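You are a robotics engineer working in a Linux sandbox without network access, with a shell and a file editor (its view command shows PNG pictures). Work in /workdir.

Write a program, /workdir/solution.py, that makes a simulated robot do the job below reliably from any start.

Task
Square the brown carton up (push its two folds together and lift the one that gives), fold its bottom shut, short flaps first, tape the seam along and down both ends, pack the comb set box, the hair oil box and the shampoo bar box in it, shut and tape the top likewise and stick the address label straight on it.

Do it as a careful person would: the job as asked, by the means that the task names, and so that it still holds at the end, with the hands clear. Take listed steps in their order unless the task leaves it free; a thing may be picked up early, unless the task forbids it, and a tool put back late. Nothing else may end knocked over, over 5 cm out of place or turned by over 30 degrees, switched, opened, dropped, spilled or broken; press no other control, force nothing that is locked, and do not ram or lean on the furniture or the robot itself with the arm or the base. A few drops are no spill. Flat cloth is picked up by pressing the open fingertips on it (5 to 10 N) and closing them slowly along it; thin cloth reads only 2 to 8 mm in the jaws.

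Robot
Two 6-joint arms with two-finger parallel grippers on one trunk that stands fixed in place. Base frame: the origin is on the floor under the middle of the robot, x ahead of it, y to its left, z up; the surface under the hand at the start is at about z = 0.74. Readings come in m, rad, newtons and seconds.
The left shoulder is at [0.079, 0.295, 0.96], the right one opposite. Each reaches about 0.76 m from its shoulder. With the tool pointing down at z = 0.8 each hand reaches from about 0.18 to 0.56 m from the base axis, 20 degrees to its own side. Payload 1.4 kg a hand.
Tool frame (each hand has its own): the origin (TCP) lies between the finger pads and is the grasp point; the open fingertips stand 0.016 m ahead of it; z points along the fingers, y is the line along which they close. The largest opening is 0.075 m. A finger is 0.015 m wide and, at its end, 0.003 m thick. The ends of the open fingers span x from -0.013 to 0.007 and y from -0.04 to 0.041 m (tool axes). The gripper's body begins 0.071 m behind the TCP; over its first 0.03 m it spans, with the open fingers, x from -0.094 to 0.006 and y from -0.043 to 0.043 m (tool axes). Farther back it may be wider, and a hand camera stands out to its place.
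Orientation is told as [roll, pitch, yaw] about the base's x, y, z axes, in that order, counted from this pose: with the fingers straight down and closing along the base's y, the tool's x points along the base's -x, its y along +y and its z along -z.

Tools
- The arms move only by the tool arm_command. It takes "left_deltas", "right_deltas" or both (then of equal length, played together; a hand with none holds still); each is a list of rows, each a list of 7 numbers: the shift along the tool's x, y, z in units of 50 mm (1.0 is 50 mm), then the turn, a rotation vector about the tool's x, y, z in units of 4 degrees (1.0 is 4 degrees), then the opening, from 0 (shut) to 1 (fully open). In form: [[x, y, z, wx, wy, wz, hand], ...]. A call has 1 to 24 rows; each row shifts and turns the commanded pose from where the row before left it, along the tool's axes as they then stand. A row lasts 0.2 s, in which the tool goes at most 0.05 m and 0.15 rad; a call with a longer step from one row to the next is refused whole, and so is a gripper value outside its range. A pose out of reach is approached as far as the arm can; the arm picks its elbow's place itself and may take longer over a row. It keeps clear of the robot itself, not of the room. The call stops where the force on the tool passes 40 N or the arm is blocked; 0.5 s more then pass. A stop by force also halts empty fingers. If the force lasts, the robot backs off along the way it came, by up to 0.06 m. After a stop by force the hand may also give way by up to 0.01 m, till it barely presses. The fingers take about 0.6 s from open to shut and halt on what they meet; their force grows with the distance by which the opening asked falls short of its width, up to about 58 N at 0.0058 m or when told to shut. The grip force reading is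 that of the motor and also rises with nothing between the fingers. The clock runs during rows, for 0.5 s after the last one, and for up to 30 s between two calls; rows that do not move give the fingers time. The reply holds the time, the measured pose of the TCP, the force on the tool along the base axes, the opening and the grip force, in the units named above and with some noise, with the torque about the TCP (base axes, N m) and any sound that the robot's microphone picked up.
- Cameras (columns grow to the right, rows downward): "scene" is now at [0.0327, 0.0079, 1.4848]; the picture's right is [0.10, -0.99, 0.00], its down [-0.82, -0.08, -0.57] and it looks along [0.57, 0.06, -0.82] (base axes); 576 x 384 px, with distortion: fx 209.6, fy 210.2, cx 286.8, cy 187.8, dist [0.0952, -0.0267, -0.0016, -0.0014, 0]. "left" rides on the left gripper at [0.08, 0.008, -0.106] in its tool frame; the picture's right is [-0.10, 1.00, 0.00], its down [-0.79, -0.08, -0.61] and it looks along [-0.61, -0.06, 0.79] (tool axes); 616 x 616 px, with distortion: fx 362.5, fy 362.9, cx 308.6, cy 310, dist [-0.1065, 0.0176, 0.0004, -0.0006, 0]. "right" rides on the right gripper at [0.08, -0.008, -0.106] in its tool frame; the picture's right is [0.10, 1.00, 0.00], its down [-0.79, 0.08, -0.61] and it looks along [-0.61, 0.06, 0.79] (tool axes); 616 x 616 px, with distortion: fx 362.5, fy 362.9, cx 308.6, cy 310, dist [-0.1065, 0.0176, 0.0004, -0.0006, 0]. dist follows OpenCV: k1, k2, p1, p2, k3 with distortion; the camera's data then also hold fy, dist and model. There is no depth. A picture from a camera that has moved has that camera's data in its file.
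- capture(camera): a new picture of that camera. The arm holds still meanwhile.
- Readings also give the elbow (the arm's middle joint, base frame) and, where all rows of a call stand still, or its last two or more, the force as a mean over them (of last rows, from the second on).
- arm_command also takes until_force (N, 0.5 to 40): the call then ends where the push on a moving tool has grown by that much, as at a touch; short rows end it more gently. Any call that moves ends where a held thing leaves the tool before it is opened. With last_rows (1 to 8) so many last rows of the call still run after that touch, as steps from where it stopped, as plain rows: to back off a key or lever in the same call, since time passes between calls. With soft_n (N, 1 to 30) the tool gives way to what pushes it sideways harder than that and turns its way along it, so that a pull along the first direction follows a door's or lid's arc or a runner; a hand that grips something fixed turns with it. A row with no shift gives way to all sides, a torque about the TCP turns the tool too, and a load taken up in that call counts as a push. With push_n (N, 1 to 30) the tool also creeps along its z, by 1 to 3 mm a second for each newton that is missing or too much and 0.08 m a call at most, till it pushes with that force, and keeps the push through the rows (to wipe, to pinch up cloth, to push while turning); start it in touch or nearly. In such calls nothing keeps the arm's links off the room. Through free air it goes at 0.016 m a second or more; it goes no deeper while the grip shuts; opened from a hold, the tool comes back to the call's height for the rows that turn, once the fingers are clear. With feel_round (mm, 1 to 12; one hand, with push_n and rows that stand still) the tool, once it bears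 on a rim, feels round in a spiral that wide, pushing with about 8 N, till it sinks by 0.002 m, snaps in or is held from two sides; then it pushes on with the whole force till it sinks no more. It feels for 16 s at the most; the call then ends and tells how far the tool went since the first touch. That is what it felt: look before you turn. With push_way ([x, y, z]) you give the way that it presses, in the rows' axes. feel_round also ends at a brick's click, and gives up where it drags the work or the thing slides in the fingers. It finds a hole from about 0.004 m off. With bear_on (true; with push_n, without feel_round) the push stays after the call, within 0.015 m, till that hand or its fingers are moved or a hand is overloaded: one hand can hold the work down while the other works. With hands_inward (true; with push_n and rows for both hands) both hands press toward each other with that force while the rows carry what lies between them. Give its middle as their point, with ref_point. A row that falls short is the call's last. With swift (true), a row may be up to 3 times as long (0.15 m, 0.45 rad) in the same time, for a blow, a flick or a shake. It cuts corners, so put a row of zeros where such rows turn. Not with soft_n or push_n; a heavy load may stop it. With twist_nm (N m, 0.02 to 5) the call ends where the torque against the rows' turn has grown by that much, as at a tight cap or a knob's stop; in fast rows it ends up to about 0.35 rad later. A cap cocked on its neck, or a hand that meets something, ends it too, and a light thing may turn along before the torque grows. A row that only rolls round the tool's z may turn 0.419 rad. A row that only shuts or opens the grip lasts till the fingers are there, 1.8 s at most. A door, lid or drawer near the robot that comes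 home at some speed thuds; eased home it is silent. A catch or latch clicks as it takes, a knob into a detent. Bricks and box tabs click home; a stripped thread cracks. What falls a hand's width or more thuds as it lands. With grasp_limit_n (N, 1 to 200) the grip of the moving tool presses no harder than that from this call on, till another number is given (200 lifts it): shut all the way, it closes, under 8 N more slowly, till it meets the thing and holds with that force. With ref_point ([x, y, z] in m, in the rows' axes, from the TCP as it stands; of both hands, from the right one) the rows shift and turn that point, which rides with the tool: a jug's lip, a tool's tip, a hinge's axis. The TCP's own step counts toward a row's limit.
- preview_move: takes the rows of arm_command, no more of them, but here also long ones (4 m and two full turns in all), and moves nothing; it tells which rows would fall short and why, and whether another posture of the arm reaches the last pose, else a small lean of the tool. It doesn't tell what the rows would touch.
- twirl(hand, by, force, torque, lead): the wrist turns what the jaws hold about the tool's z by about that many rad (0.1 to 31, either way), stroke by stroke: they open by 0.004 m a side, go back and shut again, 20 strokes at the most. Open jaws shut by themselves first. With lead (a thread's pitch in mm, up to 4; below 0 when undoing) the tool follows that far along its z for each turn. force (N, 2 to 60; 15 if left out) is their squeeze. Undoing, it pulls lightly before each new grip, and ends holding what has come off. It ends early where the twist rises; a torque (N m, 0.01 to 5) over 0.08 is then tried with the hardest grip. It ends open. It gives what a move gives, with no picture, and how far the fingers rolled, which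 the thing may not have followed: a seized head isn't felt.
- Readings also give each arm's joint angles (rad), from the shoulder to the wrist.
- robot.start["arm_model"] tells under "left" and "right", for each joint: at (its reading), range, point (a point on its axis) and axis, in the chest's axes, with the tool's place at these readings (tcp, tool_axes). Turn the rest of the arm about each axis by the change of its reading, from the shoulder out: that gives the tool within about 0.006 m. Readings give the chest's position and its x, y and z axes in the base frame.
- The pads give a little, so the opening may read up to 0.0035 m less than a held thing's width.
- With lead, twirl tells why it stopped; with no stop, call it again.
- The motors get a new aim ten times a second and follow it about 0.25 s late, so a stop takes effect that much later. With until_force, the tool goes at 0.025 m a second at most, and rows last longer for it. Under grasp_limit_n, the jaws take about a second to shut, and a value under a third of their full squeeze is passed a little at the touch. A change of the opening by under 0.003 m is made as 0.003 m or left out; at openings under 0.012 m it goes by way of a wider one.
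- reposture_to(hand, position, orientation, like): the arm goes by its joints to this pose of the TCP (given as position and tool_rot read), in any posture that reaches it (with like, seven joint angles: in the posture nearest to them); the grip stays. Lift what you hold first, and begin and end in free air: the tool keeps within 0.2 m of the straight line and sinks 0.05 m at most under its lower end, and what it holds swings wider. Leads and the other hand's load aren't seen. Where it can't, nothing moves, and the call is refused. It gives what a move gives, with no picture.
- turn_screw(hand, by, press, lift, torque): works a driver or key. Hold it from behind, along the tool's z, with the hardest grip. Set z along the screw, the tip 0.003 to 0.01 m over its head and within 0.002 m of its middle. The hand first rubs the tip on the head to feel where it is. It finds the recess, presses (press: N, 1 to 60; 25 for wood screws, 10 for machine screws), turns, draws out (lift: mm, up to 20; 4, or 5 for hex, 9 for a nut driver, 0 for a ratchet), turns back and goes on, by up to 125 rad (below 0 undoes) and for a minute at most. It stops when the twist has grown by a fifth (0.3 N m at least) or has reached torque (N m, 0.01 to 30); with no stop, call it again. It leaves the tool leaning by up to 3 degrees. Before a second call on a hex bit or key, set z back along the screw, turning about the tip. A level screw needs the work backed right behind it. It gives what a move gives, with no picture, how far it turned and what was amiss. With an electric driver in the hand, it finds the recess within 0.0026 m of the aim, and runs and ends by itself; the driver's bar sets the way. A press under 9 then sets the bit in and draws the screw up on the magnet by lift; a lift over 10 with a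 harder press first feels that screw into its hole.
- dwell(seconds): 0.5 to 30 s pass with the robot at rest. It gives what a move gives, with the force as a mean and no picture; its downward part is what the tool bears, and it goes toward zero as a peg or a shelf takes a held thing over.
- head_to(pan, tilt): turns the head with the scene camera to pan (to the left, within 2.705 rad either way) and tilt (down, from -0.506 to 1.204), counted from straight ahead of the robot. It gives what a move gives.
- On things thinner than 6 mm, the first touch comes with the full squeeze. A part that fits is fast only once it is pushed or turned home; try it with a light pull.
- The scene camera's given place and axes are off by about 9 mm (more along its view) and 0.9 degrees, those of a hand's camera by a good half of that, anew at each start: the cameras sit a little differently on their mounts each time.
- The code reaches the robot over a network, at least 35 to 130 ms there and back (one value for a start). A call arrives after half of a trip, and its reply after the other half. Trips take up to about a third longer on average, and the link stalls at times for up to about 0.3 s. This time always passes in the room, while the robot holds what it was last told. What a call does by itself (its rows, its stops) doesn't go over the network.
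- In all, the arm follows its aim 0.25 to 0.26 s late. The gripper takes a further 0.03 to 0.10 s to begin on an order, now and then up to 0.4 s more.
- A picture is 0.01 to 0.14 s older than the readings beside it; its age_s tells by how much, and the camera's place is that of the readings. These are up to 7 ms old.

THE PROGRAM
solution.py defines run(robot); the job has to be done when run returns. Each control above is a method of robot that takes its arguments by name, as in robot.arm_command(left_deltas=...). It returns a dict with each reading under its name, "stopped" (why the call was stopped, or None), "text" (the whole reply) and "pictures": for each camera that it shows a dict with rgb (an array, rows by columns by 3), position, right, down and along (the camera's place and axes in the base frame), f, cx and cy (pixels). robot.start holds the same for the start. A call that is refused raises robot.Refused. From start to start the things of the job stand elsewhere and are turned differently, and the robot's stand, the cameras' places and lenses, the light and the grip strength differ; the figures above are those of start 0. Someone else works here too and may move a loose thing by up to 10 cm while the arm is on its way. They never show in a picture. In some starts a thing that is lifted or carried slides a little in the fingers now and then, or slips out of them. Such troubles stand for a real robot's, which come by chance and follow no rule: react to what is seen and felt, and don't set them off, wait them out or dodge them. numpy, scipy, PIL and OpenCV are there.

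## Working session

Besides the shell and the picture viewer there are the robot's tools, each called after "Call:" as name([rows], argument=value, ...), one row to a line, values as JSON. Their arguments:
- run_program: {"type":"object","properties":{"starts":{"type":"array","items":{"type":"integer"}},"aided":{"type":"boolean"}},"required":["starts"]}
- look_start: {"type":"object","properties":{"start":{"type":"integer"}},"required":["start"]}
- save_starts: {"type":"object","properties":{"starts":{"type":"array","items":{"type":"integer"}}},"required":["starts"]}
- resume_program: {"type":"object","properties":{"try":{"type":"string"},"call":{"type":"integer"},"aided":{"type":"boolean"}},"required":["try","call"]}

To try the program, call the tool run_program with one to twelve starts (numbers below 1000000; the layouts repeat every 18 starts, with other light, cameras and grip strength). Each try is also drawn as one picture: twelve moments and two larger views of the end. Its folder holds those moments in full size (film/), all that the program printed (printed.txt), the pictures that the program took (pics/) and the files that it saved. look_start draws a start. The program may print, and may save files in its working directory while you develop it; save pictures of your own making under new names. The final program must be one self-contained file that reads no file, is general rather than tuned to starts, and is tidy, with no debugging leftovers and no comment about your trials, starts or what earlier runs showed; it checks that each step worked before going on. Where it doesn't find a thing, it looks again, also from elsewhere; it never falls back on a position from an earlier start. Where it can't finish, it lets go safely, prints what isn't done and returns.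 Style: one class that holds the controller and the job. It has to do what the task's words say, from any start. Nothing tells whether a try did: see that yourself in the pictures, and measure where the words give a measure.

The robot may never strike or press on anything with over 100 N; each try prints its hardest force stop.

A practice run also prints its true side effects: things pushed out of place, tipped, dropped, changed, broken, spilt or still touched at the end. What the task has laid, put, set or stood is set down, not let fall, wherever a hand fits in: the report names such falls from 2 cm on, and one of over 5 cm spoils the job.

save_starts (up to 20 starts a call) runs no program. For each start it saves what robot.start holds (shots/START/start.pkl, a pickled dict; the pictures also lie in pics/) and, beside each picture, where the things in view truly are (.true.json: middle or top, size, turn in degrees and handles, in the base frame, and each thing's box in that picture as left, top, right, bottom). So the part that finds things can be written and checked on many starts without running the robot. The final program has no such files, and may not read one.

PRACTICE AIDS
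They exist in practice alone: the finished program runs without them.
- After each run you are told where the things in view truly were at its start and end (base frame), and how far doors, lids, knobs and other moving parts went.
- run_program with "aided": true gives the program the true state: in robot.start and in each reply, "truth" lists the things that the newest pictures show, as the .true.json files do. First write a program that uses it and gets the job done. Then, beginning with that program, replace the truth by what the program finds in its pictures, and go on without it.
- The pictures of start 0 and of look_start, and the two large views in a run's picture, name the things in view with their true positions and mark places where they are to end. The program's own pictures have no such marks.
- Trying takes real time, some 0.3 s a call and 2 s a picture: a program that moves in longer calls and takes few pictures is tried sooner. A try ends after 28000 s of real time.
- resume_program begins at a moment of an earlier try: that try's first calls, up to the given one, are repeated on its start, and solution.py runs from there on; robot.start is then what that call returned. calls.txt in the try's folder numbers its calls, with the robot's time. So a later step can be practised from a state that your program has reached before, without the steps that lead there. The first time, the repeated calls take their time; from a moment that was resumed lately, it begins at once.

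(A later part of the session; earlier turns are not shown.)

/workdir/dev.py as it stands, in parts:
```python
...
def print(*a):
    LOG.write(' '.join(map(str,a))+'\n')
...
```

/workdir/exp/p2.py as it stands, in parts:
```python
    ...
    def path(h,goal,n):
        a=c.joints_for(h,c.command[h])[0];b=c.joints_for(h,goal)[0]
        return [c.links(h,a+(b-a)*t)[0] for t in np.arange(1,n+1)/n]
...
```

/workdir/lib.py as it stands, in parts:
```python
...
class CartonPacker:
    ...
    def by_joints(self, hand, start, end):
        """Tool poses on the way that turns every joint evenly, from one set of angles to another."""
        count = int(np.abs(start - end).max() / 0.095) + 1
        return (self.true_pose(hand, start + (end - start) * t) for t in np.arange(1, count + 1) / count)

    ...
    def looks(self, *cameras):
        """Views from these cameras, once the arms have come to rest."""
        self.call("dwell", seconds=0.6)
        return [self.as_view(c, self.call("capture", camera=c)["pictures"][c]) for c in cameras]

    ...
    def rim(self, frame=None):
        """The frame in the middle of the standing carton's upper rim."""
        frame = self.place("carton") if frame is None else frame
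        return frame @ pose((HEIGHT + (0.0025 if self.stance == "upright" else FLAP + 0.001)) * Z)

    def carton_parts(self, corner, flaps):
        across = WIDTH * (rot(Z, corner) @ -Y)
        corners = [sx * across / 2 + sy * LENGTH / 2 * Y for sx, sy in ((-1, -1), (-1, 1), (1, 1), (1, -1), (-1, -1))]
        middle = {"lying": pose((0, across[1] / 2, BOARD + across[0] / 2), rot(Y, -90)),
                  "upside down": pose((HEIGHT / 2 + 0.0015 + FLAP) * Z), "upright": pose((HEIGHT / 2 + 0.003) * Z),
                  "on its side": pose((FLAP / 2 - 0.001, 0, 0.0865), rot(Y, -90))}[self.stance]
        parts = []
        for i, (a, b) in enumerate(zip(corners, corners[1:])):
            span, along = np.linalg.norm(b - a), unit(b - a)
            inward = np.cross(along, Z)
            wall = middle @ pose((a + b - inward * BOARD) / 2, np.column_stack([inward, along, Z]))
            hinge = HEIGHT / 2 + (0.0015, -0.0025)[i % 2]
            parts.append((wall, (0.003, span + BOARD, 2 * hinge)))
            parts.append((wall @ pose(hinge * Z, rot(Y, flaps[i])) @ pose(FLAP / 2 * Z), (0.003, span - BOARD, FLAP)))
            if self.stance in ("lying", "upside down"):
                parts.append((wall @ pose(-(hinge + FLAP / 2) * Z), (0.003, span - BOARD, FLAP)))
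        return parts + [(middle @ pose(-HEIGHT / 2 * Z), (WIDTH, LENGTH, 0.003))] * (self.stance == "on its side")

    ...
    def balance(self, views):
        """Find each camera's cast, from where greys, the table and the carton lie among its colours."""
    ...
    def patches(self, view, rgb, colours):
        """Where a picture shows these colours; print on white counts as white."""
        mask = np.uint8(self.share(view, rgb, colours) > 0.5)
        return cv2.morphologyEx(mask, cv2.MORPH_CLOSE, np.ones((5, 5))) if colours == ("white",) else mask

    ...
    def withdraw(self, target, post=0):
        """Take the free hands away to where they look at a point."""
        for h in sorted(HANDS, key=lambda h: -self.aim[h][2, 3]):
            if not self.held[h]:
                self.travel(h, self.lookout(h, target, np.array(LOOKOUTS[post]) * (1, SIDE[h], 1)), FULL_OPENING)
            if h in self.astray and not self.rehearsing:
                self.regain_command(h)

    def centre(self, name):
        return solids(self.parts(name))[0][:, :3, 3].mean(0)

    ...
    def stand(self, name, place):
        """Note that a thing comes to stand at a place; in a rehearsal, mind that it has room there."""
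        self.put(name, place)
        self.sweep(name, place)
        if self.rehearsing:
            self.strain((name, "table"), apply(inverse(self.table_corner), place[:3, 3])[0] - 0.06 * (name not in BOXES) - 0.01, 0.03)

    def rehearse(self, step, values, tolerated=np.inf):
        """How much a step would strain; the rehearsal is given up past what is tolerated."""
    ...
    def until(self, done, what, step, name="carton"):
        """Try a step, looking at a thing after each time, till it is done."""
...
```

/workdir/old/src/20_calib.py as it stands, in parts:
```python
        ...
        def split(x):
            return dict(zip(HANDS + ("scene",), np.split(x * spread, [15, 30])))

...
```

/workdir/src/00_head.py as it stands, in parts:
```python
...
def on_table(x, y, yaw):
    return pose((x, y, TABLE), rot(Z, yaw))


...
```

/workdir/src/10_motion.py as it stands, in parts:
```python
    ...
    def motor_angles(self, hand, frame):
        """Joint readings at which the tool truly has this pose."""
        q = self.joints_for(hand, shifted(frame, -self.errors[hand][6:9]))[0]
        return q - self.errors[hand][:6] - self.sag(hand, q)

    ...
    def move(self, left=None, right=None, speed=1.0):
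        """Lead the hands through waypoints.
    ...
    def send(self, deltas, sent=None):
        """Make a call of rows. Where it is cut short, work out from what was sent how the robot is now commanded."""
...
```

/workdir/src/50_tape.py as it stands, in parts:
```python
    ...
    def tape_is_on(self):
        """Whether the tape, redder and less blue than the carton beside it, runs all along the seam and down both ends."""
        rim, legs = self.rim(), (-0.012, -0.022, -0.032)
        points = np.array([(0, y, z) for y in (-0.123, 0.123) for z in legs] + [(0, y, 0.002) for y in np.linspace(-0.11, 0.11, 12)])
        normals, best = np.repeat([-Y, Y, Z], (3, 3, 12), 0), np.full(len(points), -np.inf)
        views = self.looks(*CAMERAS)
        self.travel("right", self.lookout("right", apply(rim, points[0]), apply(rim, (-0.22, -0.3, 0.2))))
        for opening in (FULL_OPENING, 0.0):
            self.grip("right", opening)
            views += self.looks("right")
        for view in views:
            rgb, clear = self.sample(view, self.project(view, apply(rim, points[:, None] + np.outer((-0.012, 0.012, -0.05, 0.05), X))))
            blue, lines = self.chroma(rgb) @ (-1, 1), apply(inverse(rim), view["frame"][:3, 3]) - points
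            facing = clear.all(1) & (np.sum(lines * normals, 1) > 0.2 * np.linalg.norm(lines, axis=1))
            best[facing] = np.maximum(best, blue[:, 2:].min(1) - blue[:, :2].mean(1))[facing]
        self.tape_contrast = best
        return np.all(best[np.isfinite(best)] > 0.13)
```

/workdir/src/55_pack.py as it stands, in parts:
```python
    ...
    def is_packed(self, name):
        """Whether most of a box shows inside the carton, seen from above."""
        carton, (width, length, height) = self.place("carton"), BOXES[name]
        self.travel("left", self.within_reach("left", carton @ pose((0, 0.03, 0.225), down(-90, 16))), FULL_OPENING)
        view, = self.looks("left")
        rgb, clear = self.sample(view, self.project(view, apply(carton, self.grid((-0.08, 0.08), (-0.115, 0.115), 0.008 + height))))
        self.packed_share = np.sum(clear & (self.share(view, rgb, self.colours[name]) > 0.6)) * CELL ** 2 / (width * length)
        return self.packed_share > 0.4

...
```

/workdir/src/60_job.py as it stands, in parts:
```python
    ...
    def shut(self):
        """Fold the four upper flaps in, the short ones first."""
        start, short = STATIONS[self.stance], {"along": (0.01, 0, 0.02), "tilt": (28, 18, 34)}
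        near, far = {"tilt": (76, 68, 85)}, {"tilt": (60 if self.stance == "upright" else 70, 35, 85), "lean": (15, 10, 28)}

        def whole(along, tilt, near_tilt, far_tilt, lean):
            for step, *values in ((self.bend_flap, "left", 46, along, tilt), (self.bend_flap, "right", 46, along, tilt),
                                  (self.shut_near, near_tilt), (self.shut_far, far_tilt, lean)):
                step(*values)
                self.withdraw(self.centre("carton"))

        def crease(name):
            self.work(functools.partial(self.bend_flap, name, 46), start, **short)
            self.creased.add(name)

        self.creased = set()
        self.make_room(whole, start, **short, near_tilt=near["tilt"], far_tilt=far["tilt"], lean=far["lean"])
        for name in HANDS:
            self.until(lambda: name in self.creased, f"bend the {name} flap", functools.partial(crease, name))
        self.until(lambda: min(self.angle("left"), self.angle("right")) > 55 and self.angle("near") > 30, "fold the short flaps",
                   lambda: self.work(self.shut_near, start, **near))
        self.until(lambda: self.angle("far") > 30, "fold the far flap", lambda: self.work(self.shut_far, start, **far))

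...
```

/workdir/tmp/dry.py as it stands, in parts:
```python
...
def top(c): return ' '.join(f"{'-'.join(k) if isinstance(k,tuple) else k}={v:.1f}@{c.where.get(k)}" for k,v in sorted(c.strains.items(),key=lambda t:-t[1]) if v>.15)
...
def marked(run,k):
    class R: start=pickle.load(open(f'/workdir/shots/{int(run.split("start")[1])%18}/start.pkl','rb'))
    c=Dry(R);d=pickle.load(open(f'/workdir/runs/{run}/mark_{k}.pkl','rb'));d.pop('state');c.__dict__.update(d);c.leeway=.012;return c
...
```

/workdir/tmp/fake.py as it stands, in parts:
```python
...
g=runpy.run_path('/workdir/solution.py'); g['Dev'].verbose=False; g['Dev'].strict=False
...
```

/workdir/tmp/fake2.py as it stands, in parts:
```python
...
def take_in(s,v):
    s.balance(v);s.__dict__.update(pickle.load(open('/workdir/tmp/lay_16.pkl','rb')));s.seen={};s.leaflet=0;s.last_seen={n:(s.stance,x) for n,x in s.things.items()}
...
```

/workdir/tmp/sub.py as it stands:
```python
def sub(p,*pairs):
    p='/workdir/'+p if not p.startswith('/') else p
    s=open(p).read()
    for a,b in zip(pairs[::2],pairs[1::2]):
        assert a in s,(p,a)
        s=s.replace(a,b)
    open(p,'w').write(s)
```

```bash
cd /workdir && cat dev.py exp/all.py build.sh tmp/fake2.py tmp/dry.py l.sh
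```

```text
# ---- development wrapper: logging, marks
import pickle, time, os, sys, traceback
np.set_printoptions(precision=3, suppress=True, linewidth=220, legacy='1.25')
LOG=open('log.txt','w',buffering=1)
def print(*a):
    LOG.write(' '.join(map(str,a))+'\n')
def nm(f): return getattr(f,'__name__',None) or f.func.__name__+str(tuple(round(a,3) if isinstance(a,float) else a for a in f.args))
def caller(skip=('judge','move','travel','both','sweep','stand','play','call','wait','grip','settle','dwell','follow','send')):
    f=sys._getframe(2)
    while f.f_code.co_name in skip: f=f.f_back
    return f'{f.f_code.co_name}+{f.f_lineno-f.f_code.co_firstlineno}'
TRUE={'carton':'brown carton','label':'address label','gun':'red tape gun'}
class Dev(CartonPacker):
    where={}
    def __init__(s, robot):
        s.n=0; s.pic=0; s.truth={}; s.cpu=time.process_time(); s.stage=0
        if 'RESUME' in globals():
            s.robot=robot; s.state=robot.start
            s.restore(RESUME); s.pic=0
        else: super().__init__(robot)
    def call(s,name,**k):
        if s.rehearsing: return s.state
        r=super().call(name,**k); s.n+=1
        if name=='capture': s.pic+=1
        if r['stopped'] or 'out of reach' in r['text']: print(f'   #{s.n} STOP',caller(),str(r['stopped'])[:150],[l[:170] for l in r['text'].split('\n') if 'out of reach' in l],{h:(np.linalg.norm(s.command[h][:3,3]-s.reading(h)[:3,3]).round(3)) for h in HANDS})
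        for l in r['text'].split('\n'):
            if l.startswith('heard'): print(f'     ~#{s.n}',caller(),l[:90])
        if r.get('truth'): s.truth.update({x['name']:{**x,'call':s.n} for x in r['truth']})
        return r
    def play(s,rows):
        super().play(rows)
        w=caller()
        if not w.startswith(('withdraw','survey')): print(f'       .#{s.n}',w,*[f"{h[0]} miss {(s.miss(h)*1e3).round(0)} F {felt(s,h)}{torque(s,h) if 'follow' in w or 'bend' in w else ''} w {s.width(h)*1e3:.0f}" for h in rows])
    def strain(s,w,m,c):
        if s.tolerated==np.inf and max(0,1-m/c)**2>s.strains.get(w,0): s.where[w]=caller()
        super().strain(w,m,c)
    def top(c): return ' '.join(f"{'-'.join(k) if isinstance(k,tuple) else k}={v:.1f}@{c.where.get(k)}" for k,v in sorted(c.strains.items(),key=lambda t:-t[1]) if v>.15)
    def do(s,step,**k):
        st,v=s.plan(step,**k)
        print(f" DO #{s.n} {nm(step)} {st:.2f}",*[f'{a}={b:.3g}' for a,b in v.items()],s.top())
        s.check(st<MOST_STRAIN,'there is no room for it');step(**v)
    def told(s,name):
        t=s.truth.get(TRUE.get(name,name));x=s.things[name]
        out=f'{x[:2]} {x[5]:.1f} '+(str(x[6:].round(0)) if name=='carton' else '')
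        if not t or t['call']<s.n-3: return out+' (no truth)'
        c=np.array(t['centre'][:2]);yaw=t['yaw']+(0 if name=='gun' else 90)
        if name=='carton':
            T=s.truth;W=[v['now'] if 'back' not in n else 180-v['now'] for n,v in T.items() if n.endswith('wall') and v['call']>=s.n-3]
            if s.stance!='lying': c=min((c+k*(rot(Z,yaw)@X)[:2]*.085 for k in(1,-1)),key=lambda p:np.linalg.norm(p-x[:2]))
            out+=f" TRUE W={W[0] if W else -1:.0f} "+' '.join(sorted(f"{''.join(w[0] for w in n.split()[2:4])}={v['now']:.0f}" for n,v in T.items() if n.endswith('flap') and abs(v['now'])>.5))
        return out+f" off {((x[:2]-c)*1e3).round(0)} {wrapped(x[5]-yaw,180):.1f} tilt {t['tilt']}"
    def locate(s,name,views):
        s.q=super().locate(name,views);s.qs.append(round(s.q,2));s.dviews=views;return s.q
    def dump(s,name):
        pickle.dump(({k:getattr(s,k) for k in('things','fixtures','errors','table_corner','stance','table_colour','held','colours')},s.before,[{k:v for k,v in w.items() if k not in('rgb','valid','clear')} for w in s.dviews],s.pic),open(f'obs_{s.n}.pkl','wb'))
    def observe(s,name):
        if s.rehearsing: return super().observe(name)
        s.qs=[];s.before=s.things[name]
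        try: super().observe(name)
        finally:
            print(f'  SEE #{s.n} p{s.pic} {name} q',s.qs,s.told(name))
            if s.qs: s.dump(name)
    def glance(s,name):
        if s.rehearsing: return
        s.qs=[];s.before=s.things[name]
        try: super().glance(name)
        finally: print(f'    glance #{s.n} p{s.pic} {name} q',s.qs,s.told(name));s.dump(name)
    def tape_is_on(s):
        r=super().tape_is_on();print(f'  TAPE #{s.n} p{s.pic}',r,' '.join('.' if np.isinf(x) else f'{x*100:.0f}' for x in s.tape_contrast));return r
    def is_packed(s,name):
        r=super().is_packed(name);print(f'  PACKED #{s.n}',name,round(s.packed_share,2));return r
    def mark(s,name):
        d={k:v for k,v in s.__dict__.items() if k not in('robot','cpu','dviews') and not callable(v)}; d['state']={k:v for k,v in s.state.items() if k!='pictures'}
        pickle.dump(d,open(f'mark_{name}.pkl','wb')); print(f'=== MARK {name} at call {s.n} t={s.state["time_s"]:.0f} cpu={time.process_time()-s.cpu:.0f}')
    def restore(s,what):
        run_,name=what.split()
        s.__dict__.update(pickle.load(open(f'/workdir/runs/{run_}/mark_{name}.pkl','rb')))
def felt(c,h):
    """force that the working point exerts, from the springs' deflection"""
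    q=c.joints_for(h,c.reading(h))[0];qc=c.joints_for(h,c.command[h])[0]
    tau=(qc-q)*JOINT_STIFFNESS-c.torques(h,q,(c.load[h][0]*Z,c.load[h][1]))
    J=np.column_stack([c.torques(h,q,(e,c.working_point[h])) for e in np.eye(3)]);w=1/(JOINT_FRICTION*JOINT_STIFFNESS)
    return np.linalg.lstsq(J*w[:,None],tau*w,rcond=None)[0].round(0)
def torque(c,h):
    q=c.joints_for(h,c.reading(h))[0];qc=c.joints_for(h,c.command[h])[0];f,P,A=c.links(h,q)
    return ' T '+str(np.linalg.solve(np.hstack([np.cross(A,f[:3,3]-P),A]),(qc-q)*JOINT_STIFFNESS)[3:].round(2))
def job(c,last=99):
    if 'RESUME' not in globals():
        c.survey();print({n:round(q[0],2) for n,q in c.seen.items()},np.round(c.leaflet,2),list(c.fixtures));c.mark(0)
    for i,(what,st) in enumerate(c.stages()):
        if c.stage<=i<last: st();c.stage=i+1;c.mark(i+1)
def run(robot):
    try: experiment(Dev(robot))
    except Failed as e: print('FAILED',e)
    except Exception: print('CRASH',traceback.format_exc())
def resync(c,run_,call):
    c.__dict__.update(pickle.load(open(f'/workdir/runs/{run_}/obs_{call}.pkl','rb'))[0]);c.state=c.robot.start;c.n=call
    for h in HANDS: c.command[h]=c.reading(h);c.aim[h]=c.tool(h);c.drag[h]=np.zeros(6);c.push[h]=np.zeros(3);c.opening[h]=c.width(h);c.regain_command(h)
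def experiment(c): job(c)
#!/bin/bash
# usage: build.sh exp/file.py  -> solution.py for development
cd /workdir
cat src/[0-8]*.py > lib.py
cat lib.py dev.py $1 > solution.py
python3 -c "import ast;ast.parse(open('solution.py').read())"
# smoke test of solution.py's dev wrapper + perception calls on a kinematic dummy
import sys;sys.argv=['x','16']
src=open('/workdir/tmp/fake.py').read().replace("g['Dev'].verbose=False; g['Dev'].strict=False","""
def take_in(s,v):
    s.balance(v);s.__dict__.update(pickle.load(open('/workdir/tmp/lay_16.pkl','rb')));s.seen={};s.leaflet=0;s.last_seen={n:(s.stance,x) for n,x in s.things.items()}
g['CartonPacker'].take_in=take_in
old=g['CartonPacker'].locate
def locate(s,n,v):
    b=s.things[n];old(s,n,v);s.things[n]=b;return .9
g['CartonPacker'].locate=locate
op=g['CartonPacker'].is_packed;ot=g['CartonPacker'].tape_is_on
g['CartonPacker'].is_packed=lambda s,n:op(s,n) or True
g['CartonPacker'].tape_is_on=lambda s:ot(s) or True
pl=g['CartonPacker'].pin_lip
def pin(s,lip):
    if s.rehearsing: return pl(s,lip)
    try: pl(s,lip)
    except g['Failed']: pass
g['CartonPacker'].pin_lip=pin
oc=g['CartonPacker'].check
g['CartonPacker'].check=lambda s,c,m:oc(s,c or 'fingers' in m or 'jams' in m or 'roller' in m,m)
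""").replace("s.st['text']='time_s'","s.st['text']='time_s';s.st['stopped']=None")
exec(src)
# offline run of the whole job on the model: python3 tmp/dry.py layouts [stages]
import sys,json,glob,pickle,time,os;sys.path.insert(0,'/workdir')
from lib import *
np.set_printoptions(precision=3,suppress=True,linewidth=220,legacy='1.25')
def nm(f): return getattr(f,'__name__',None) or f.func.__name__+str(tuple(round(a,3) if isinstance(a,float) else a for a in f.args))
def top(c): return ' '.join(f"{'-'.join(k) if isinstance(k,tuple) else k}={v:.1f}@{c.where.get(k)}" for k,v in sorted(c.strains.items(),key=lambda t:-t[1]) if v>.15)
class Dry(CartonPacker):
    quiet=.5
    def call(s,*a,**k): return s.state
    def play(s,rows):
        for h in rows: s.opening[h],s.push[h],s.aim[h]=rows[h][-1]
    where={}
    def strain(s,w,m,c):
        if s.tolerated==np.inf and max(0,1-m/c)**2>s.strains.get(w,0):
            f=sys._getframe(1)
            while f.f_code.co_name in('judge','move','travel','both','sweep','follow','stand'): f=f.f_back
            s.where[w]=f'{f.f_code.co_name}+{f.f_lineno-f.f_code.co_firstlineno}'
        super().strain(w,m,c)
    def way(s,h,goal,op):
        t=time.time();r=super().way(h,goal,op)
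        if r is None or time.time()-t>3:
            f=sys._getframe(2);P=[s.aim[h]]+list(s.by_joints(h,s.motor_angles(h,s.aim[h]),s.motor_angles(h,goal)));B=[s.balls(h,p,op) for p in P];o=HANDS[h=='left'];o=s.balls(o,s.aim[o],s.opening[o])
            G={'arms':[s.gap_between(b,o)-.012 for b in B],'body':[s.body_gap(h,p,b) for p,b in zip(P,B)],**{n:[(distances(b[0],*solids(x))-b[1][:,None]).min() for b in B] for n,x in s.obstacles().items()}}
            print('   NO WAY' if r is None else '   slow way',h,f'{f.f_code.co_name}+{f.f_lineno-f.f_code.co_firstlineno}',{k:np.array([g[0],min(g),g[-1]]) for k,g in G.items() if min(g)<.025},round(s.reach(h,[s.aim[h]]),2),round(s.reach(h,[goal]),2),f'{time.time()-t:.0f}s')
        return r
    def settle(s,*a,**k): pass
    def miss(s,h): return 0*Z
    def tool(s,h): return s.aim[h]
    def pin_lip(s,lip):
        with contextlib.suppress(Failed) if not s.rehearsing else contextlib.nullcontext(): super().pin_lip(lip)
    def check(s,c,m):
        if 'fingers' not in m: super().check(c,m)
    def observe(s,n): s.withdraw(s.centre(n))
    def glance(s,n): pass
    def tape_is_on(s): return True
    def is_packed(s,n): return s.things[n][2]>TABLE+BOXES[n][2]/2+.004
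    def back_off(s): raise RuntimeError('gave up')
    def do(s,step,**k):
        t=time.time();st,v=s.plan(step,**k)
        if st<s.quiet and ('slide' in nm(step) or nm(step)=='turn'): print('  ',nm(step)[:5],np.array([v['x'],v['y'],v['yaw']]))
        if st>=s.quiet: print(f"   {nm(step)} {st:.2f}",{a:round(b,3 if abs(b)<1 else 0) for a,b in v.items()},top(s),f'{time.time()-t:.0f}s')
        step(**v)
    def station(s,step,start,**k):
        t=time.time();r=super().station(step,start,**k)
        if r[0]>=s.quiet: print(f'     station {nm(step)} {r[0]:.2f}',np.array(r[1]),top(s),f'{time.time()-t:.0f}s')
        return r
def layout(n):
    class R: start=pickle.load(open(f'/workdir/shots/{n}/start.pkl','rb'))
    c=Dry(R);f=sorted(glob.glob(f'/workdir/tmp/lay_{n}.pkl'))
    if f:
        d=pickle.load(open(f[0],'rb'));c.__dict__.update({k:d[k] for k in('things','fixtures','errors','table_corner')})
    else:
        T={t['name']:t for f in glob.glob(f'/workdir/shots/{n}/pics/*.true.json') for t in json.load(open(f))['things']}
        b=T['brown carton'];c.things['carton']=np.r_[b['centre'][:2],TABLE,0,0,b['yaw']+90,2,0,0,0,0];C=c.place('carton')
        g=T.get('red tape gun',dict(centre=apply(C,(0,-.37,0)),yaw=b['yaw']+90));c.things['gun']=np.r_[g['centre'][:2],TABLE,0,0,g['yaw']]
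        for k in[*BOXES,'label']: t=T[k if k!='label' else 'address label'];c.things[k]=np.r_[t['centre'],0,0,t['yaw']+90]
        c.note_feeder();c.table_corner=pose((0,0,0))@C@pose((-.19,.48,0))
        c.fixtures['table']=c.table_corner @ pose((1, -1, -0.1)), (2.02, 2, 0.2);c.fixtures['wall']=c.table_corner @ pose((0, 0.1, 0)), (4, 0.2, 2)
        c.fixtures['leaflet']=C@pose((.29,-.19,0),rot(Y,18))@pose((.04,0,.1425)),(.09,.44,.285)
    for h in HANDS: c.aim[h]=c.true_pose(h,np.radians(REST))
    return c
def marked(run,k):
    class R: start=pickle.load(open(f'/workdir/shots/{int(run.split("start")[1])%18}/start.pkl','rb'))
    c=Dry(R);d=pickle.load(open(f'/workdir/runs/{run}/mark_{k}.pkl','rb'));d.pop('state');c.__dict__.update(d);c.leeway=.012;return c
if __name__=='__main__' and ':' in sys.argv[1]:
    for it in sys.argv[1].split(','):
        run,k=it.split(':');k=int(k);run=run if '_' in run else '076_start'+run;c=marked(run,k);print(run,k,c.things['carton'][[0,1,5]]);t=time.time()
        if len(sys.argv)>3: c.quiet=float(sys.argv[3])
        try:
            for what,st in c.stages()[k:int(sys.argv[2])]: st()
        except (Failed,RuntimeError) as e: print('   FAILED in',what,e)
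        print(f'   {time.time()-t:.0f}s')
elif __name__=='__main__':
    for n in map(int,sys.argv[1].split(',')):
        c=layout(n);print('LAYOUT',n,c.things['carton'][[0,1,5]],'gun',c.things['gun'][[0,1,5]]);t=time.time()
        if len(sys.argv)>3: c.quiet=float(sys.argv[3])
        try:
            for what,st in c.stages()[:int(sys.argv[2]) if len(sys.argv)>2 else None]: st()
        except (Failed,RuntimeError) as e: print('   FAILED in',what,e)
        print(f'   {time.time()-t:.0f}s')
#!/bin/bash
# l.sh run [from to]: log without / with per-move detail
f=/workdir/runs/$1/log.txt
if [ -z "$2" ]; then grep -v '^       \.' $f | cut -c1-${W:-200}; else awk -v a=$2 -v b=$3 'match($0,/#[0-9]+/){n=substr($0,RSTART+1,RLENGTH-1)+0} n>=a&&n<=b' $f | sed 's/^ *//' | cut -c1-${W:-200}; fi
```

```bash
cd /workdir && cat tmp/fake.py | head -50; python3 - <<'E'
import sys;sys.path.insert(0,'tmp')
from sub import sub
sub('tmp/fake2.py',"""def take_in(s,v):
    s.balance(v);""","""def take_in(s):
    s.move(**{h: [(f, .075) for f in s.by_joints(h, s.motor_angles(h, s.aim[h]), np.radians(g['REST']))] for h in g['HANDS']})
    s.balance(s.looks(*g['CAMERAS']));""","g['CartonPacker'].take_in=take_in","g['CartonPacker'].survey=take_in")
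E
./build.sh exp/all.py && time python3 tmp/fake2.py 2>&1 | tail -5; grep -E "Trouble|FAILED|CRASH|MARK" /tmp/fake/log.txt | cut -c1-200
```

```text
# dry run of solution.py against a kinematic dummy, to catch unreachable poses and typos
import sys,pickle,runpy,numpy as np,os
from scipy.spatial.transform import Rotation as Ro
os.makedirs('/tmp/fake',exist_ok=True); os.chdir('/tmp/fake')
class Fake:
    Refused=Exception
    def __init__(s,n):
        s.start=pickle.load(open(f'/workdir/shots/{n}/start.pkl','rb')); import glob,json; s.start['truth']=[t for f in glob.glob(f'/workdir/shots/{n}/pics/*.true.json') for t in json.load(open(f))['things']]; s.st=dict(s.start); s.st['text']='time_s'
    def arm_command(s,**k):
        s.st=dict(s.st)
        for h in('left','right'):
            R0=np.diag([-1.,1,-1]);p=np.array(s.st[h+'_position']);R=Ro.from_euler('xyz',s.st[h+'_tool_rot']).as_matrix()@R0
            for r in k.get(h+'_deltas',[]):
                p=p+R@np.array(r[:3])*.05; R=R@Ro.from_rotvec(np.radians(np.array(r[3:6])*4)).as_matrix(); s.st[h+'_gripper_width']=r[6]*.075
            s.st[h+'_position']=list(p); s.st[h+'_tool_rot']=list(Ro.from_matrix(R@R0).as_euler('xyz'))
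        return s.st
    def capture(s,camera): return dict(stopped=None,text='',pictures={camera:s.start['pictures'][camera]})
    def __getattr__(s,n): return lambda **k:s.st
g=runpy.run_path('/workdir/solution.py'); g['Dev'].verbose=False; g['Dev'].strict=False
g['run'](Fake(int(sys.argv[1]) if len(sys.argv)>1 else 0))
=== MARK 0 at call 5 t=0 cpu=0
=== MARK 1 at call 36 t=0 cpu=1
=== MARK 2 at call 98 t=0 cpu=40
=== MARK 3 at call 119 t=0 cpu=41
=== MARK 4 at call 234 t=0 cpu=49
Trouble in trying to tape the seam: the carton is not between the hands.
Trouble in trying to tape the seam: the carton is not between the hands.
Trouble in trying to tape the seam: the carton is not between the hands.
Trouble in trying to tape the seam: the carton is not between the hands.
Trouble in trying to tape the seam: the carton is not between the hands.
FAILED could not tape the seam
real	1m12.388s
user	1m12.406s
sys	0m0.142s
```

```bash
cd /workdir && sed -i "s/or 'roller' in m/or 'roller' in m or 'between' in m/" tmp/fake2.py && (python3 tmp/fake2.py 2>&1 | tail -5; grep -E "Trouble|FAILED|CRASH|MARK" /tmp/fake/log.txt | cut -c1-200) & 
cd /workdir && python3 -u tmp/dry.py 19:9,21:9 10 0 2>&1 | cut -c1-260; wait
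```

```text
076_start19 9 [ 0.412 -0.061 -2.772]
     station whole 14.86 [ 0.409 -0.177  2.603]  18s
   slide_standing 0.00 {'x': 0.409, 'y': -0.177, 'yaw': 3.0, 'left': 0.0, 'right': 45.0}  0s
   bend_flap('left', 46) 0.00 {'along': 0.01, 'tilt': 28.0}  0s
   bend_flap('right', 46) 0.00 {'along': 0.01, 'tilt': 28.0}  0s
   shut_near 0.90 {'tilt': 76.0} right-reach=0.9@shut_near+17 0s
   shut_far 0.00 {'tilt': 47.0, 'lean': 15.0}  1s
   52s
076_start21 9 [ 0.434 -0.053  4.341]
     station whole 3.17 [ 0.343 -0.2   -5.059] carton-table=0.5@slide_standing+11 39s
   slide_standing 0.38 {'x': 0.346, 'y': -0.2, 'yaw': -5.0, 'left': 0.568, 'right': 29.0} carton-table=0.4@slide_standing+11 3s
   bend_flap('left', 46) 0.00 {'along': 0.01, 'tilt': 28.0}  0s
   bend_flap('right', 46) 0.00 {'along': 0.01, 'tilt': 28.0}  0s
   shut_near 0.00 {'tilt': 76.0}  0s
   shut_far 0.22 {'tilt': 50.0, 'lean': 15.0} left-reach=0.2@bend_flap+17 1s
   82s
=== MARK 0 at call 5 t=0 cpu=0
=== MARK 1 at call 36 t=0 cpu=1
=== MARK 2 at call 98 t=0 cpu=41
=== MARK 3 at call 119 t=0 cpu=42
=== MARK 4 at call 234 t=0 cpu=50
=== MARK 5 at call 341 t=0 cpu=58
=== MARK 6 at call 381 t=0 cpu=67
=== MARK 7 at call 423 t=0 cpu=69
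=== MARK 8 at call 464 t=0 cpu=72
=== MARK 9 at call 501 t=0 cpu=76
=== MARK 10 at call 636 t=0 cpu=127
=== MARK 11 at call 742 t=0 cpu=137
=== MARK 12 at call 773 t=0 cpu=137
=== MARK 13 at call 817 t=0 cpu=138
```

```bash
cd /workdir && cat > tmp/t_whole.py <<'E'
import sys;sys.path.insert(0,'/workdir/tmp');sys.argv=['x','none']
exec(open('/workdir/tmp/dry.py').read().split("if __name__")[0])
for run in ('076_start19','076_start21'):
    c=marked(run,9)
    print(run,c.things.keys(),c.things['carton'])
    for place in ((0.45,-0.135,6),(0.43,-0.12,6),(0.41,-0.15,3),(0.42,-0.06,12)):
        def there():
            c.stand('carton',on_table(*place))
            for step,*values in ((c.bend_flap,"left",46,.01,28),(c.bend_flap,"right",46,.01,28),(c.shut_near,76),(c.shut_far,60,15)):
                step(*values); c.withdraw(c.centre('carton'))
        print(place,round(c.rehearse(there,{}),2),top(c))
E
python3 tmp/t_whole.py
```

```text
076_start19 dict_keys(['carton', 'gun', 'label']) [ 0.412 -0.061  0.74   0.     0.    -2.772 92.372  2.     1.013  2.204 -0.495]
(0.45, -0.135, 6) 25.09 arms=24.3@bend_flap+17 left-reach=0.8@bend_flap+17
(0.43, -0.12, 6) 27.95 arms=24.7@bend_flap+8 left-reach=3.2@bend_flap+17
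(0.41, -0.15, 3) 25.28 arms=22.9@bend_flap+17 left-reach=2.1@bend_flap+17 right-reach=0.3@withdraw+4
(0.42, -0.06, 12) 44.54 arms=28.0@bend_flap+20 left-reach=15.5@bend_flap+17 left-body=0.6@bend_flap+17 right-reach=0.5@withdraw+4
076_start21 dict_keys(['carton', 'gun', 'label']) [ 0.434 -0.053  0.74   0.     0.     4.341 92.26   4.     0.208  0.62  -0.109]
(0.45, -0.135, 6) 36.99 arms=36.6@bend_flap+17 left-reach=0.4@bend_flap+17
(0.43, -0.12, 6) 29.01 arms=26.7@bend_flap+11 left-reach=2.3@bend_flap+17
(0.41, -0.15, 3) 22.78 arms=21.4@bend_flap+17 left-reach=1.4@bend_flap+17
(0.42, -0.06, 12) 35.46 arms=22.5@bend_flap+17 left-reach=12.9@bend_flap+17
```

```bash
cd /workdir && cat > tmp/t_whole.py <<'E'
import sys;sys.path.insert(0,'/workdir/tmp');sys.argv=['x','none']
exec(open('/workdir/tmp/dry.py').read().split("if __name__")[0])
for run in ('076_start19','076_start21','076_start26'):
  try: c=marked(run,9)
  except Exception: c=marked(run,8)
  print(run)
  for place in ((0.45,-0.135,6),(0.45,-0.16,2),(0.43,-0.15,8),(0.41,-0.16,3),(0.45,-0.1,14),(0.42,-0.12,16),(0.42,-0.09,25)):
    out=[]
    for lean in (15,25):
      for tilt in range(35,86,8):
        def there():
            c.stand('carton',on_table(*place))
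            for step,*values in ((c.bend_flap,"left",46,.01,28),(c.bend_flap,"right",46,.01,28),(c.shut_near,76),(c.shut_far,tilt,lean)):
                step(*values); c.withdraw(c.centre('carton'))
        out.append(round(c.rehearse(there,{}),1))
    print(place,out)
E
python3 tmp/t_whole.py
```

```text
076_start19
(0.45, -0.135, 6) [24.3, 24.3, 24.5, 25.0, 25.5, 25.7, 25.7, 24.3, 24.3, 24.5, 25.0, 25.5, 25.7, 25.7]
(0.45, -0.16, 2) [64.0, 35.4, 35.4, 35.4, 35.4, 35.5, 35.5, 64.0, 35.4, 35.4, 35.4, 35.4, 35.5, 35.5]
(0.43, -0.15, 8) [26.4, 26.4, 26.8, 27.7, 28.7, 29.3, 29.6, 26.4, 26.4, 26.8, 27.7, 28.7, 29.3, 29.6]
(0.41, -0.16, 3) [25.9, 26.0, 26.5, 27.3, 28.0, 28.4, 28.5, 25.9, 26.0, 26.5, 27.3, 28.0, 28.4, 28.5]
(0.45, -0.1, 14) [26.4, 26.9, 28.6, 30.6, 32.5, 33.6, 34.1, 26.4, 26.9, 28.6, 30.6, 32.5, 33.6, 34.1]
(0.42, -0.12, 16) [26.7, 27.5, 29.5, 31.8, 34.1, 36.5, 38.0, 26.7, 27.5, 29.5, 31.8, 34.1, 36.5, 38.0]
(0.42, -0.09, 25) [33.3, 35.7, 38.3, 44.3, 49.4, 52.7, 54.1, 33.3, 35.7, 38.3, 44.3, 49.4, 52.7, 54.1]
076_start21
(0.45, -0.135, 6) [41.0, 36.6, 36.6, 36.9, 37.2, 37.4, 37.3, 41.0, 36.6, 36.6, 36.9, 37.2, 37.4, 37.3]
(0.45, -0.16, 2) [141.4, 47.4, 37.4, 37.4, 37.4, 37.4, 37.4, 141.4, 47.4, 37.4, 37.4, 37.4, 37.4, 37.4]
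(0.43, -0.15, 8) [21.3, 21.3, 21.4, 22.1, 22.8, 23.3, 23.5, 21.3, 21.3, 21.4, 22.1, 22.8, 23.3, 23.5]
(0.41, -0.16, 3) [21.2, 21.2, 21.5, 22.1, 22.6, 22.9, 22.9, 21.2, 21.2, 21.5, 22.1, 22.6, 22.9, 22.9]
(0.45, -0.1, 14) [39.7, 39.9, 41.2, 42.9, 44.3, 45.2, 45.6, 39.7, 39.9, 41.2, 42.9, 44.3, 45.2, 45.6]
(0.42, -0.12, 16) [20.2, 20.6, 22.1, 24.3, 26.9, 29.0, 30.3, 20.2, 20.6, 22.1, 24.3, 26.9, 29.0, 30.3]
(0.42, -0.09, 25) [27.2, 29.0, 31.4, 36.2, 40.4, 43.4, 45.4, 27.2, 29.0, 31.4, 36.2, 40.4, 43.4, 45.4]
076_start26
(0.45, -0.135, 6) [24.4, 24.5, 25.5, 26.6, 27.4, 27.7, 27.8, 24.4, 24.5, 25.5, 26.6, 27.4, 27.7, 27.8]
(0.45, -0.16, 2) [30.2, 24.5, 24.6, 25.0, 25.3, 25.4, 25.3, 30.2, 24.5, 24.6, 25.0, 25.3, 25.4, 25.3]
(0.43, -0.15, 8) [19.2, 19.3, 20.6, 22.3, 23.8, 24.8, 25.2, 19.2, 19.3, 20.6, 22.3, 23.8, 24.8, 25.2]
(0.41, -0.16, 3) [16.9, 17.0, 18.1, 19.6, 20.7, 21.4, 21.5, 16.9, 17.0, 18.1, 19.6, 20.7, 21.4, 21.5]
(0.45, -0.1, 14) [28.1, 29.7, 32.4, 35.4, 37.9, 39.5, 40.1, 28.1, 29.7, 32.4, 35.4, 37.9, 39.5, 40.1]
(0.42, -0.12, 16) [20.5, 22.3, 25.6, 28.7, 31.2, 33.1, 35.0, 20.5, 22.3, 25.6, 28.7, 31.2, 33.1, 35.0]
(0.42, -0.09, 25) [40.8, 43.7, 46.7, 54.9, 61.9, 66.1, 67.3, 40.8, 43.7, 46.7, 54.9, 61.9, 66.1, 67.3]
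```

```bash
cd /workdir && python3 - <<'E'
import sys;sys.path.insert(0,'tmp')
from sub import sub
sub('src/55_pack.py','''        view, = self.looks("left")
''','''        view, = self.looks("left")
        self.withdraw(carton[:3, 3])
''')
sub('src/50_tape.py','''            views += self.looks("right")
''','''            views += self.looks("right")
        self.withdraw(rim[:3, 3])
''')
sub('src/60_job.py','{"tilt": (60 if self.stance == "upright" else 70, 35, 85)','{"tilt": (50 if self.stance == "upright" else 70, 35, 85)')
E
./build.sh exp/all.py; (timeout 560 python3 -u tmp/dry.py 4 > tmp/dry_a.txt 2>&1 &) ; timeout 560 python3 -u tmp/dry.py 17 > tmp/dry_b.txt 2>&1; sleep 5; cut -c1-240 tmp/dry_a.txt tmp/dry_b.txt
```

```text
LAYOUT 4 [ 0.444  0.286 56.299] gun [ 0.744  0.015 48.061]
   turn 761.54 {'x': 0.53, 'y': -0.38, 'yaw': 47.0, 'lean': 40.0} right-reach=666.5@take_gun+6 gun-table=95.0@lay+11 1s
     station whole 405.11 [ 0.506  0.068 22.897] right-reach=373.1@slide_flat+12 carton-table=28.5@stand_up+18 left-comb set box=3.5@slide_flat+16 26s
   slide_flat 376.75 {'x': 0.507, 'y': 0.069, 'yaw': 23.0, 'along': -0.09, 'tilt': 10.0, 'lean': 35.0} right-reach=373.1@slide_flat+12 left-comb set box=3.5@slide_flat+16 2s
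   stand_up 3.25 {'x': 0.495, 'y': 0.015, 'yaw': 4.0, 'swing': 50.0} carton-table=3.3@stand_up+18 2s
     station whole 7.12 [ 0.436  0.051 28.149] carton-table=6.0@slide_standing+11 right-reach=1.1@shut_near+17 49s
   slide_standing 4.73 {'x': 0.442, 'y': 0.057, 'yaw': 28.0, 'left': -1.0, 'right': 44.0} carton-table=4.7@slide_standing+11 2s
   bend_flap('left', 46) 0.85 {'along': 0.02, 'tilt': 34.0} right-reach=0.9@bend_flap+8 0s
     station shut_near 0.93 [ 0.516  0.036 12.   ] carton-table=0.7@slide_standing+11 4s
   slide_standing 0.50 {'x': 0.518, 'y': 0.038, 'yaw': 12.0, 'left': -0.213, 'right': 45.0} carton-table=0.5@slide_standing+11 3s
     station armed 14.34 [ 0.412  0.03  55.467] carton-table=12.4@slide_standing+11 arms=2.0@lead+1 23s
   slide_standing 10.47 {'x': 0.418, 'y': 0.036, 'yaw': 55.0, 'left': 1.0, 'right': 60.0} carton-table=10.5@slide_standing+11 3s
   tape_seam 4.07 {'midway': -0.045, 'slope': 89.0} arms=4.1@lead+1 2s
   lay('right',) 58.19 {'x': 0.575, 'y': -0.335, 'yaw': 49.0} gun-table=58.2@lay+11 0s
   roll 19.55 {'x': 0.464, 'y': 0.04, 'yaw': 12.0} carton-table=19.6@roll_over+23 5s
   roll 2.41 {'x': 0.483, 'y': 0.04, 'yaw': 9.0} carton-table=2.4@roll_over+23 2s
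     station take_box('comb set box',) 5.48 [0.506 0.083 5.761]  3s
     station drawn 12.21 [0.488 0.098 3.589]  4s
     station drawn 3.50 [0.523 0.063 6.731]  5s
     station drawn 3.50 [0.523 0.063 6.731]  5s
   slide [0.498 0.096 0.557]
   whole 2.72 {'along': 0.001, 'lean': 24.0, 'tilt': 7.0} left-hair oil box=1.5@take_box+12 left-body=1.3@take_box+12 1s
     station whole 5.85 [ 0.49   0.015 15.619] carton-table=3.7@slide_standing+11 left-reach=2.0@bend_flap+17 67s
   slide_standing 2.74 {'x': 0.496, 'y': 0.021, 'yaw': 16.0, 'left': 0.0, 'right': 45.0} carton-table=2.7@slide_standing+11 2s
   slide_standing 2.74 {'x': 0.496, 'y': 0.021, 'yaw': 16.0, 'left': 0.0, 'right': 45.0} carton-table=2.7@slide_standing+11 2s
   slide [ 0.547  0.016 29.057]
     station shut_near 1.77 [0.521 0.015 7.431] carton-table=1.3@slide_standing+11 9s
   slide_standing 1.00 {'x': 0.525, 'y': 0.018, 'yaw': 7.0, 'left': 2.0, 'right': 51.0} carton-table=1.0@slide_standing+11 2s
   shut_near 18.15 {'tilt': 83.0} left-reach=18.1@bend_flap+22 2s
     station armed 13.28 [ 0.444  0.02  49.884] carton-table=8.8@slide_standing+11 arms=4.4@lead+1 27s
   slide_standing 7.29 {'x': 0.449, 'y': 0.026, 'yaw': 49.0, 'left': -11.0, 'right': 60.0} carton-table=7.3@slide_standing+11 3s
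   tape_seam 6.92 {'midway': -0.045, 'slope': 89.0} arms=6.9@lead+1 2s
   lay('right',) 30.36 {'x': 0.62, 'y': -0.29, 'yaw': 55.0} gun-table=30.4@lay+11 0s
   move_gun 316.36 {'x': 0.729, 'y': -0.0, 'yaw': 44.0, 'lean': 40.0} right-reach=316.1@lay+14 gun-cloth 4=0.3@lay+11 1s
LAYOUT 17 [  0.386  -0.263 -32.23 ] gun [  0.107  -0.568 -35.436]
   turn 0.52 {'x': 0.252, 'y': -0.642, 'yaw': 39.0, 'lean': 4.0} gun-leaflet=0.4@lay+11 3s
     station whole 85.34 [  0.482  -0.134 -27.697] carton-shampoo bar box=44.0@stand_up+18 carton-hair oil box=15.8@slide_flat+10 right-body=12.1@slide_flat+18 right-gun=4.6@slide_flat+16 left-hair oil box=3.1@slide_flat+18 left-shampoo bar
   open_up(133,) 5.51 {'along': -0.02, 'tilt': 25.0, 'lean': 2.0, 'pitch': 61.0, 'swing': 35.0} left-body=1.8@press+1 right-gun=1.5@open_up+28 right-body=1.2@open_up+28 carton-shampoo bar box=0.7@open_up+39 carton-feeder=0.2@open_up+39 5s
   stand_up 2.10 {'x': 0.413, 'y': -0.056, 'yaw': 34.0, 'swing': 14.0} carton-hair oil box=1.0@stand_up+18 carton-table=0.7@stand_up+18 carton-shampoo bar box=0.4@stand_up+18 3s
     station whole 3.84 [ 0.378 -0.067 20.643] carton-table=1.9@slide_standing+11 carton-hair oil box=1.0@slide_standing+9 carton-shampoo bar box=0.9@slide_standing+9 31s
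   slide_standing 3.72 {'x': 0.379, 'y': -0.066, 'yaw': 21.0, 'left': 0.0, 'right': 45.0} carton-table=1.9@slide_standing+11 carton-hair oil box=1.0@slide_standing+9 carton-shampoo bar box=0.8@slide_standing+9 2s
     station armed 1.64 [ 0.348 -0.161 32.885] carton-hair oil box=1.0@slide_standing+9 right-body=0.4@lead+1 carton-shampoo bar box=0.2@slide_standing+9 21s
   slide_standing 1.18 {'x': 0.347, 'y': -0.161, 'yaw': 33.0, 'left': 1.0, 'right': 45.0} carton-hair oil box=1.0@slide_standing+9 carton-shampoo bar box=0.2@slide_standing+9 1s
   roll 29.17 {'x': 0.362, 'y': -0.052, 'yaw': 16.0} carton-table=11.3@roll_over+23 carton-hair oil box=7.8@roll_over+19 carton-comb set box=6.7@roll_over+19 carton-shampoo bar box=2.0@roll_over+19 carton-trunk=1.4@roll_over+23 3s
     station take_box('comb set box',) 1.71 [ 0.368 -0.14  11.333]  2s
     station drawn 1.99 [ 0.364 -0.14   7.991]  4s
     station drawn 1142.14 [ 0.36  -0.138  8.262] left-reach=1142.1@draw_box+8 11s
     station whole 7.16 [ 0.351 -0.071 -4.69 ] carton-table=3.6@slide_standing+11 left-reach=2.5@take_box+12 left-carton=0.9@take_box+12 carton-hair oil box=0.2@slide_standing+9 16s
   slide_standing 2.90 {'x': 0.355, 'y': -0.077, 'yaw': -5.0, 'left': 0.619, 'right': 32.0} carton-table=2.7@slide_standing+11 carton-hair oil box=0.2@slide_standing+9 2s
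     station take_box('hair oil box',) 663.15 [ 0.415 -0.052 38.022] left-reach=650.3@take_box+18 left-carton=8.6@take_box+18 carton-hair oil box=2.6@slide_standing+9 carton-table=0.8@slide_standing+11 carton-shampoo bar box=0.7@slide_stand
     station drawn 67.62 [ 0.42 -0.04 33.8 ] left-reach=55.1@take_box+18 left-carton=3.8@draw_box+11 carton-comb set box=2.6@slide_standing+9 carton-hair oil box=2.6@slide_standing+9 carton-table=1.2@slide_standing+11 hair oil box-comb set 
     station drawn 5397.71 [ 0.344 -0.16  16.288]  3s
     station drawn 67.62 [ 0.42 -0.04 33.8 ] left-reach=55.1@take_box+18 left-carton=3.8@draw_box+11 carton-comb set box=2.6@slide_standing+9 carton-hair oil box=2.6@slide_standing+9 carton-table=1.2@slide_standing+11 hair oil box-comb set 
   slide_standing 4.52 {'x': 0.415, 'y': -0.046, 'yaw': 34.0, 'left': -7.0, 'right': 31.0} carton-hair oil box=2.6@slide_standing+9 carton-table=1.1@slide_standing+11 carton-comb set box=0.4@slide_standing+9 carton-shampoo bar box=0.4@slide
     station whole 66.96 [ 0.436 -0.017 24.338] left-reach=57.0@take_box+18 left-carton=3.3@take_box+10 carton-comb set box=2.6@slide_standing+9 carton-hair oil box=2.6@slide_standing+9 carton-table=1.6@slide_standing+11 14s
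   slide_standing 6.48 {'x': 0.439, 'y': -0.02, 'yaw': 25.0, 'left': -3.0, 'right': 44.0} carton-comb set box=2.6@slide_standing+9 carton-hair oil box=2.6@slide_standing+9 carton-table=1.3@slide_standing+11 2s
   whole 59.25 {'along': -0.015, 'lean': 15.0, 'tilt': 0.0} left-reach=57.1@take_box+18 left-carton=2.2@take_box+10 0s
     station take_box('comb set box',) 5.06 [ 0.397 -0.083 43.47 ] carton-comb set box=2.6@slide_standing+9 left-reach=1.7@take_box+12 carton-shampoo bar box=0.5@slide_standing+11 carton-table=0.3@slide_standing+11 9s
     station drawn 5.26 [ 0.393 -0.084 44.109] carton-comb set box=2.6@slide_standing+9 left-reach=1.9@take_box+12 carton-table=0.4@slide_standing+11 carton-shampoo bar box=0.3@slide_standing+11 17s
     station drawn 1144.69 [ 0.319 -0.135 37.188] left-reach=1142.1@draw_box+8 carton-table=1.1@slide_standing+11 carton-shampoo bar box=0.7@slide_standing+9 carton-comb set box=0.5@slide_standing+9 12s
     station whole 11.73 [ 0.34  -0.061  7.382] carton-table=5.7@slide_standing+11 carton-comb set box=2.6@slide_standing+9 left-reach=2.6@take_box+8 left-carton=0.7@stow_box+17 carton-shampoo bar box=0.2@slide_standing+9 15s
   slide_standing 7.60 {'x': 0.346, 'y': -0.065, 'yaw': 8.0, 'left': 0.192, 'right': 47.0} carton-table=4.6@slide_standing+11 carton-comb set box=2.6@slide_standing+9 carton-shampoo bar box=0.4@slide_standing+9 2s
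   whole 5.06 {'along': -0.012, 'lean': 10.0, 'tilt': 0.0} left-reach=4.5@take_box+18 left-carton=0.5@stow_box+17 1s
     station take_box('shampoo bar box',) 2587.27 [ 0.44   0.047 22.371] left-reach=2579.1@take_box+18 carton-table=7.5@slide_standing+11 left-carton=0.6@take_box+12 10s
     station drawn 1001.61 [  0.332  -0.138 -36.4  ] carton-table=0.5@slide_standing+11 5s
     station drawn 9643.76 [ 0.312 -0.19  12.555] left-reach=9643.1@draw_box+8 shampoo bar box-feeder=0.6@draw_box+13 13s
     station drawn 1001.61 [  0.332  -0.138 -36.4  ] carton-table=0.5@slide_standing+11 6s
     station whole 979.82 [  0.445  -0.116 -16.338] left-reach=972.3@take_box+18 left-carton=5.0@take_box+18 carton-shampoo bar box=2.6@slide_standing+9 11s
   whole 977.50 {'along': -0.015, 'lean': 6.0, 'tilt': 0.0} left-reach=972.3@take_box+18 left-carton=5.2@take_box+18 0s
   NO WAY left take_box+8 {'carton': array([ 0.202, -0.032, -0.032])} 0.16 -2.95 14s
Trouble in trying to pack the shampoo bar box: the left arm finds no free way.
   FAILED in pack the shampoo bar box gave up
   382s
```

Call:
look_start(start=22)

```text
time_s: 0.0
left_position: [0.2951, 0.4199, 0.9598]
left_tool_rot: [0.007, 0.002, 0.005]
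left_contact_force: [-0.5, -0.4, 0.5]
left_torque: [0.03, 0.0, -0.01]
left_gripper_width: 0.075
left_grasp_force: 0.0
left_joint angles: [-0.403, 0.124, 0.0, 1.775, 1.243, 1.578, -0.398]
left_elbow: [0.1081, 0.3211, 1.2218]
right_position: [0.2685, 0.0425, 0.9598]
right_tool_rot: [0.004, 0.003, 0.002]
right_contact_force: [0.1, 0.0, -0.9]
right_torque: [-0.02, 0.02, -0.01]
right_gripper_width: 0.075
right_grasp_force: 0.0
right_joint angles: [0.934, 0.625, 0.0, 1.08, 1.435, 1.566, 0.93]
right_elbow: [0.1639, -0.16, 1.174]
chest position: [-0.0001, -0.0001, 0.96]
chest axes: [[1.0, 0.0, 0.0], [0.0, 1.0, 0.0], [0.0, 0.0, 1.0]]
head pan, tilt: [0.908, 0.92]
pictures: runs/077_start22/pics/000_scene.png, runs/077_start22/pics/000_right.png, runs/077_start22/pics/000_left.png
```

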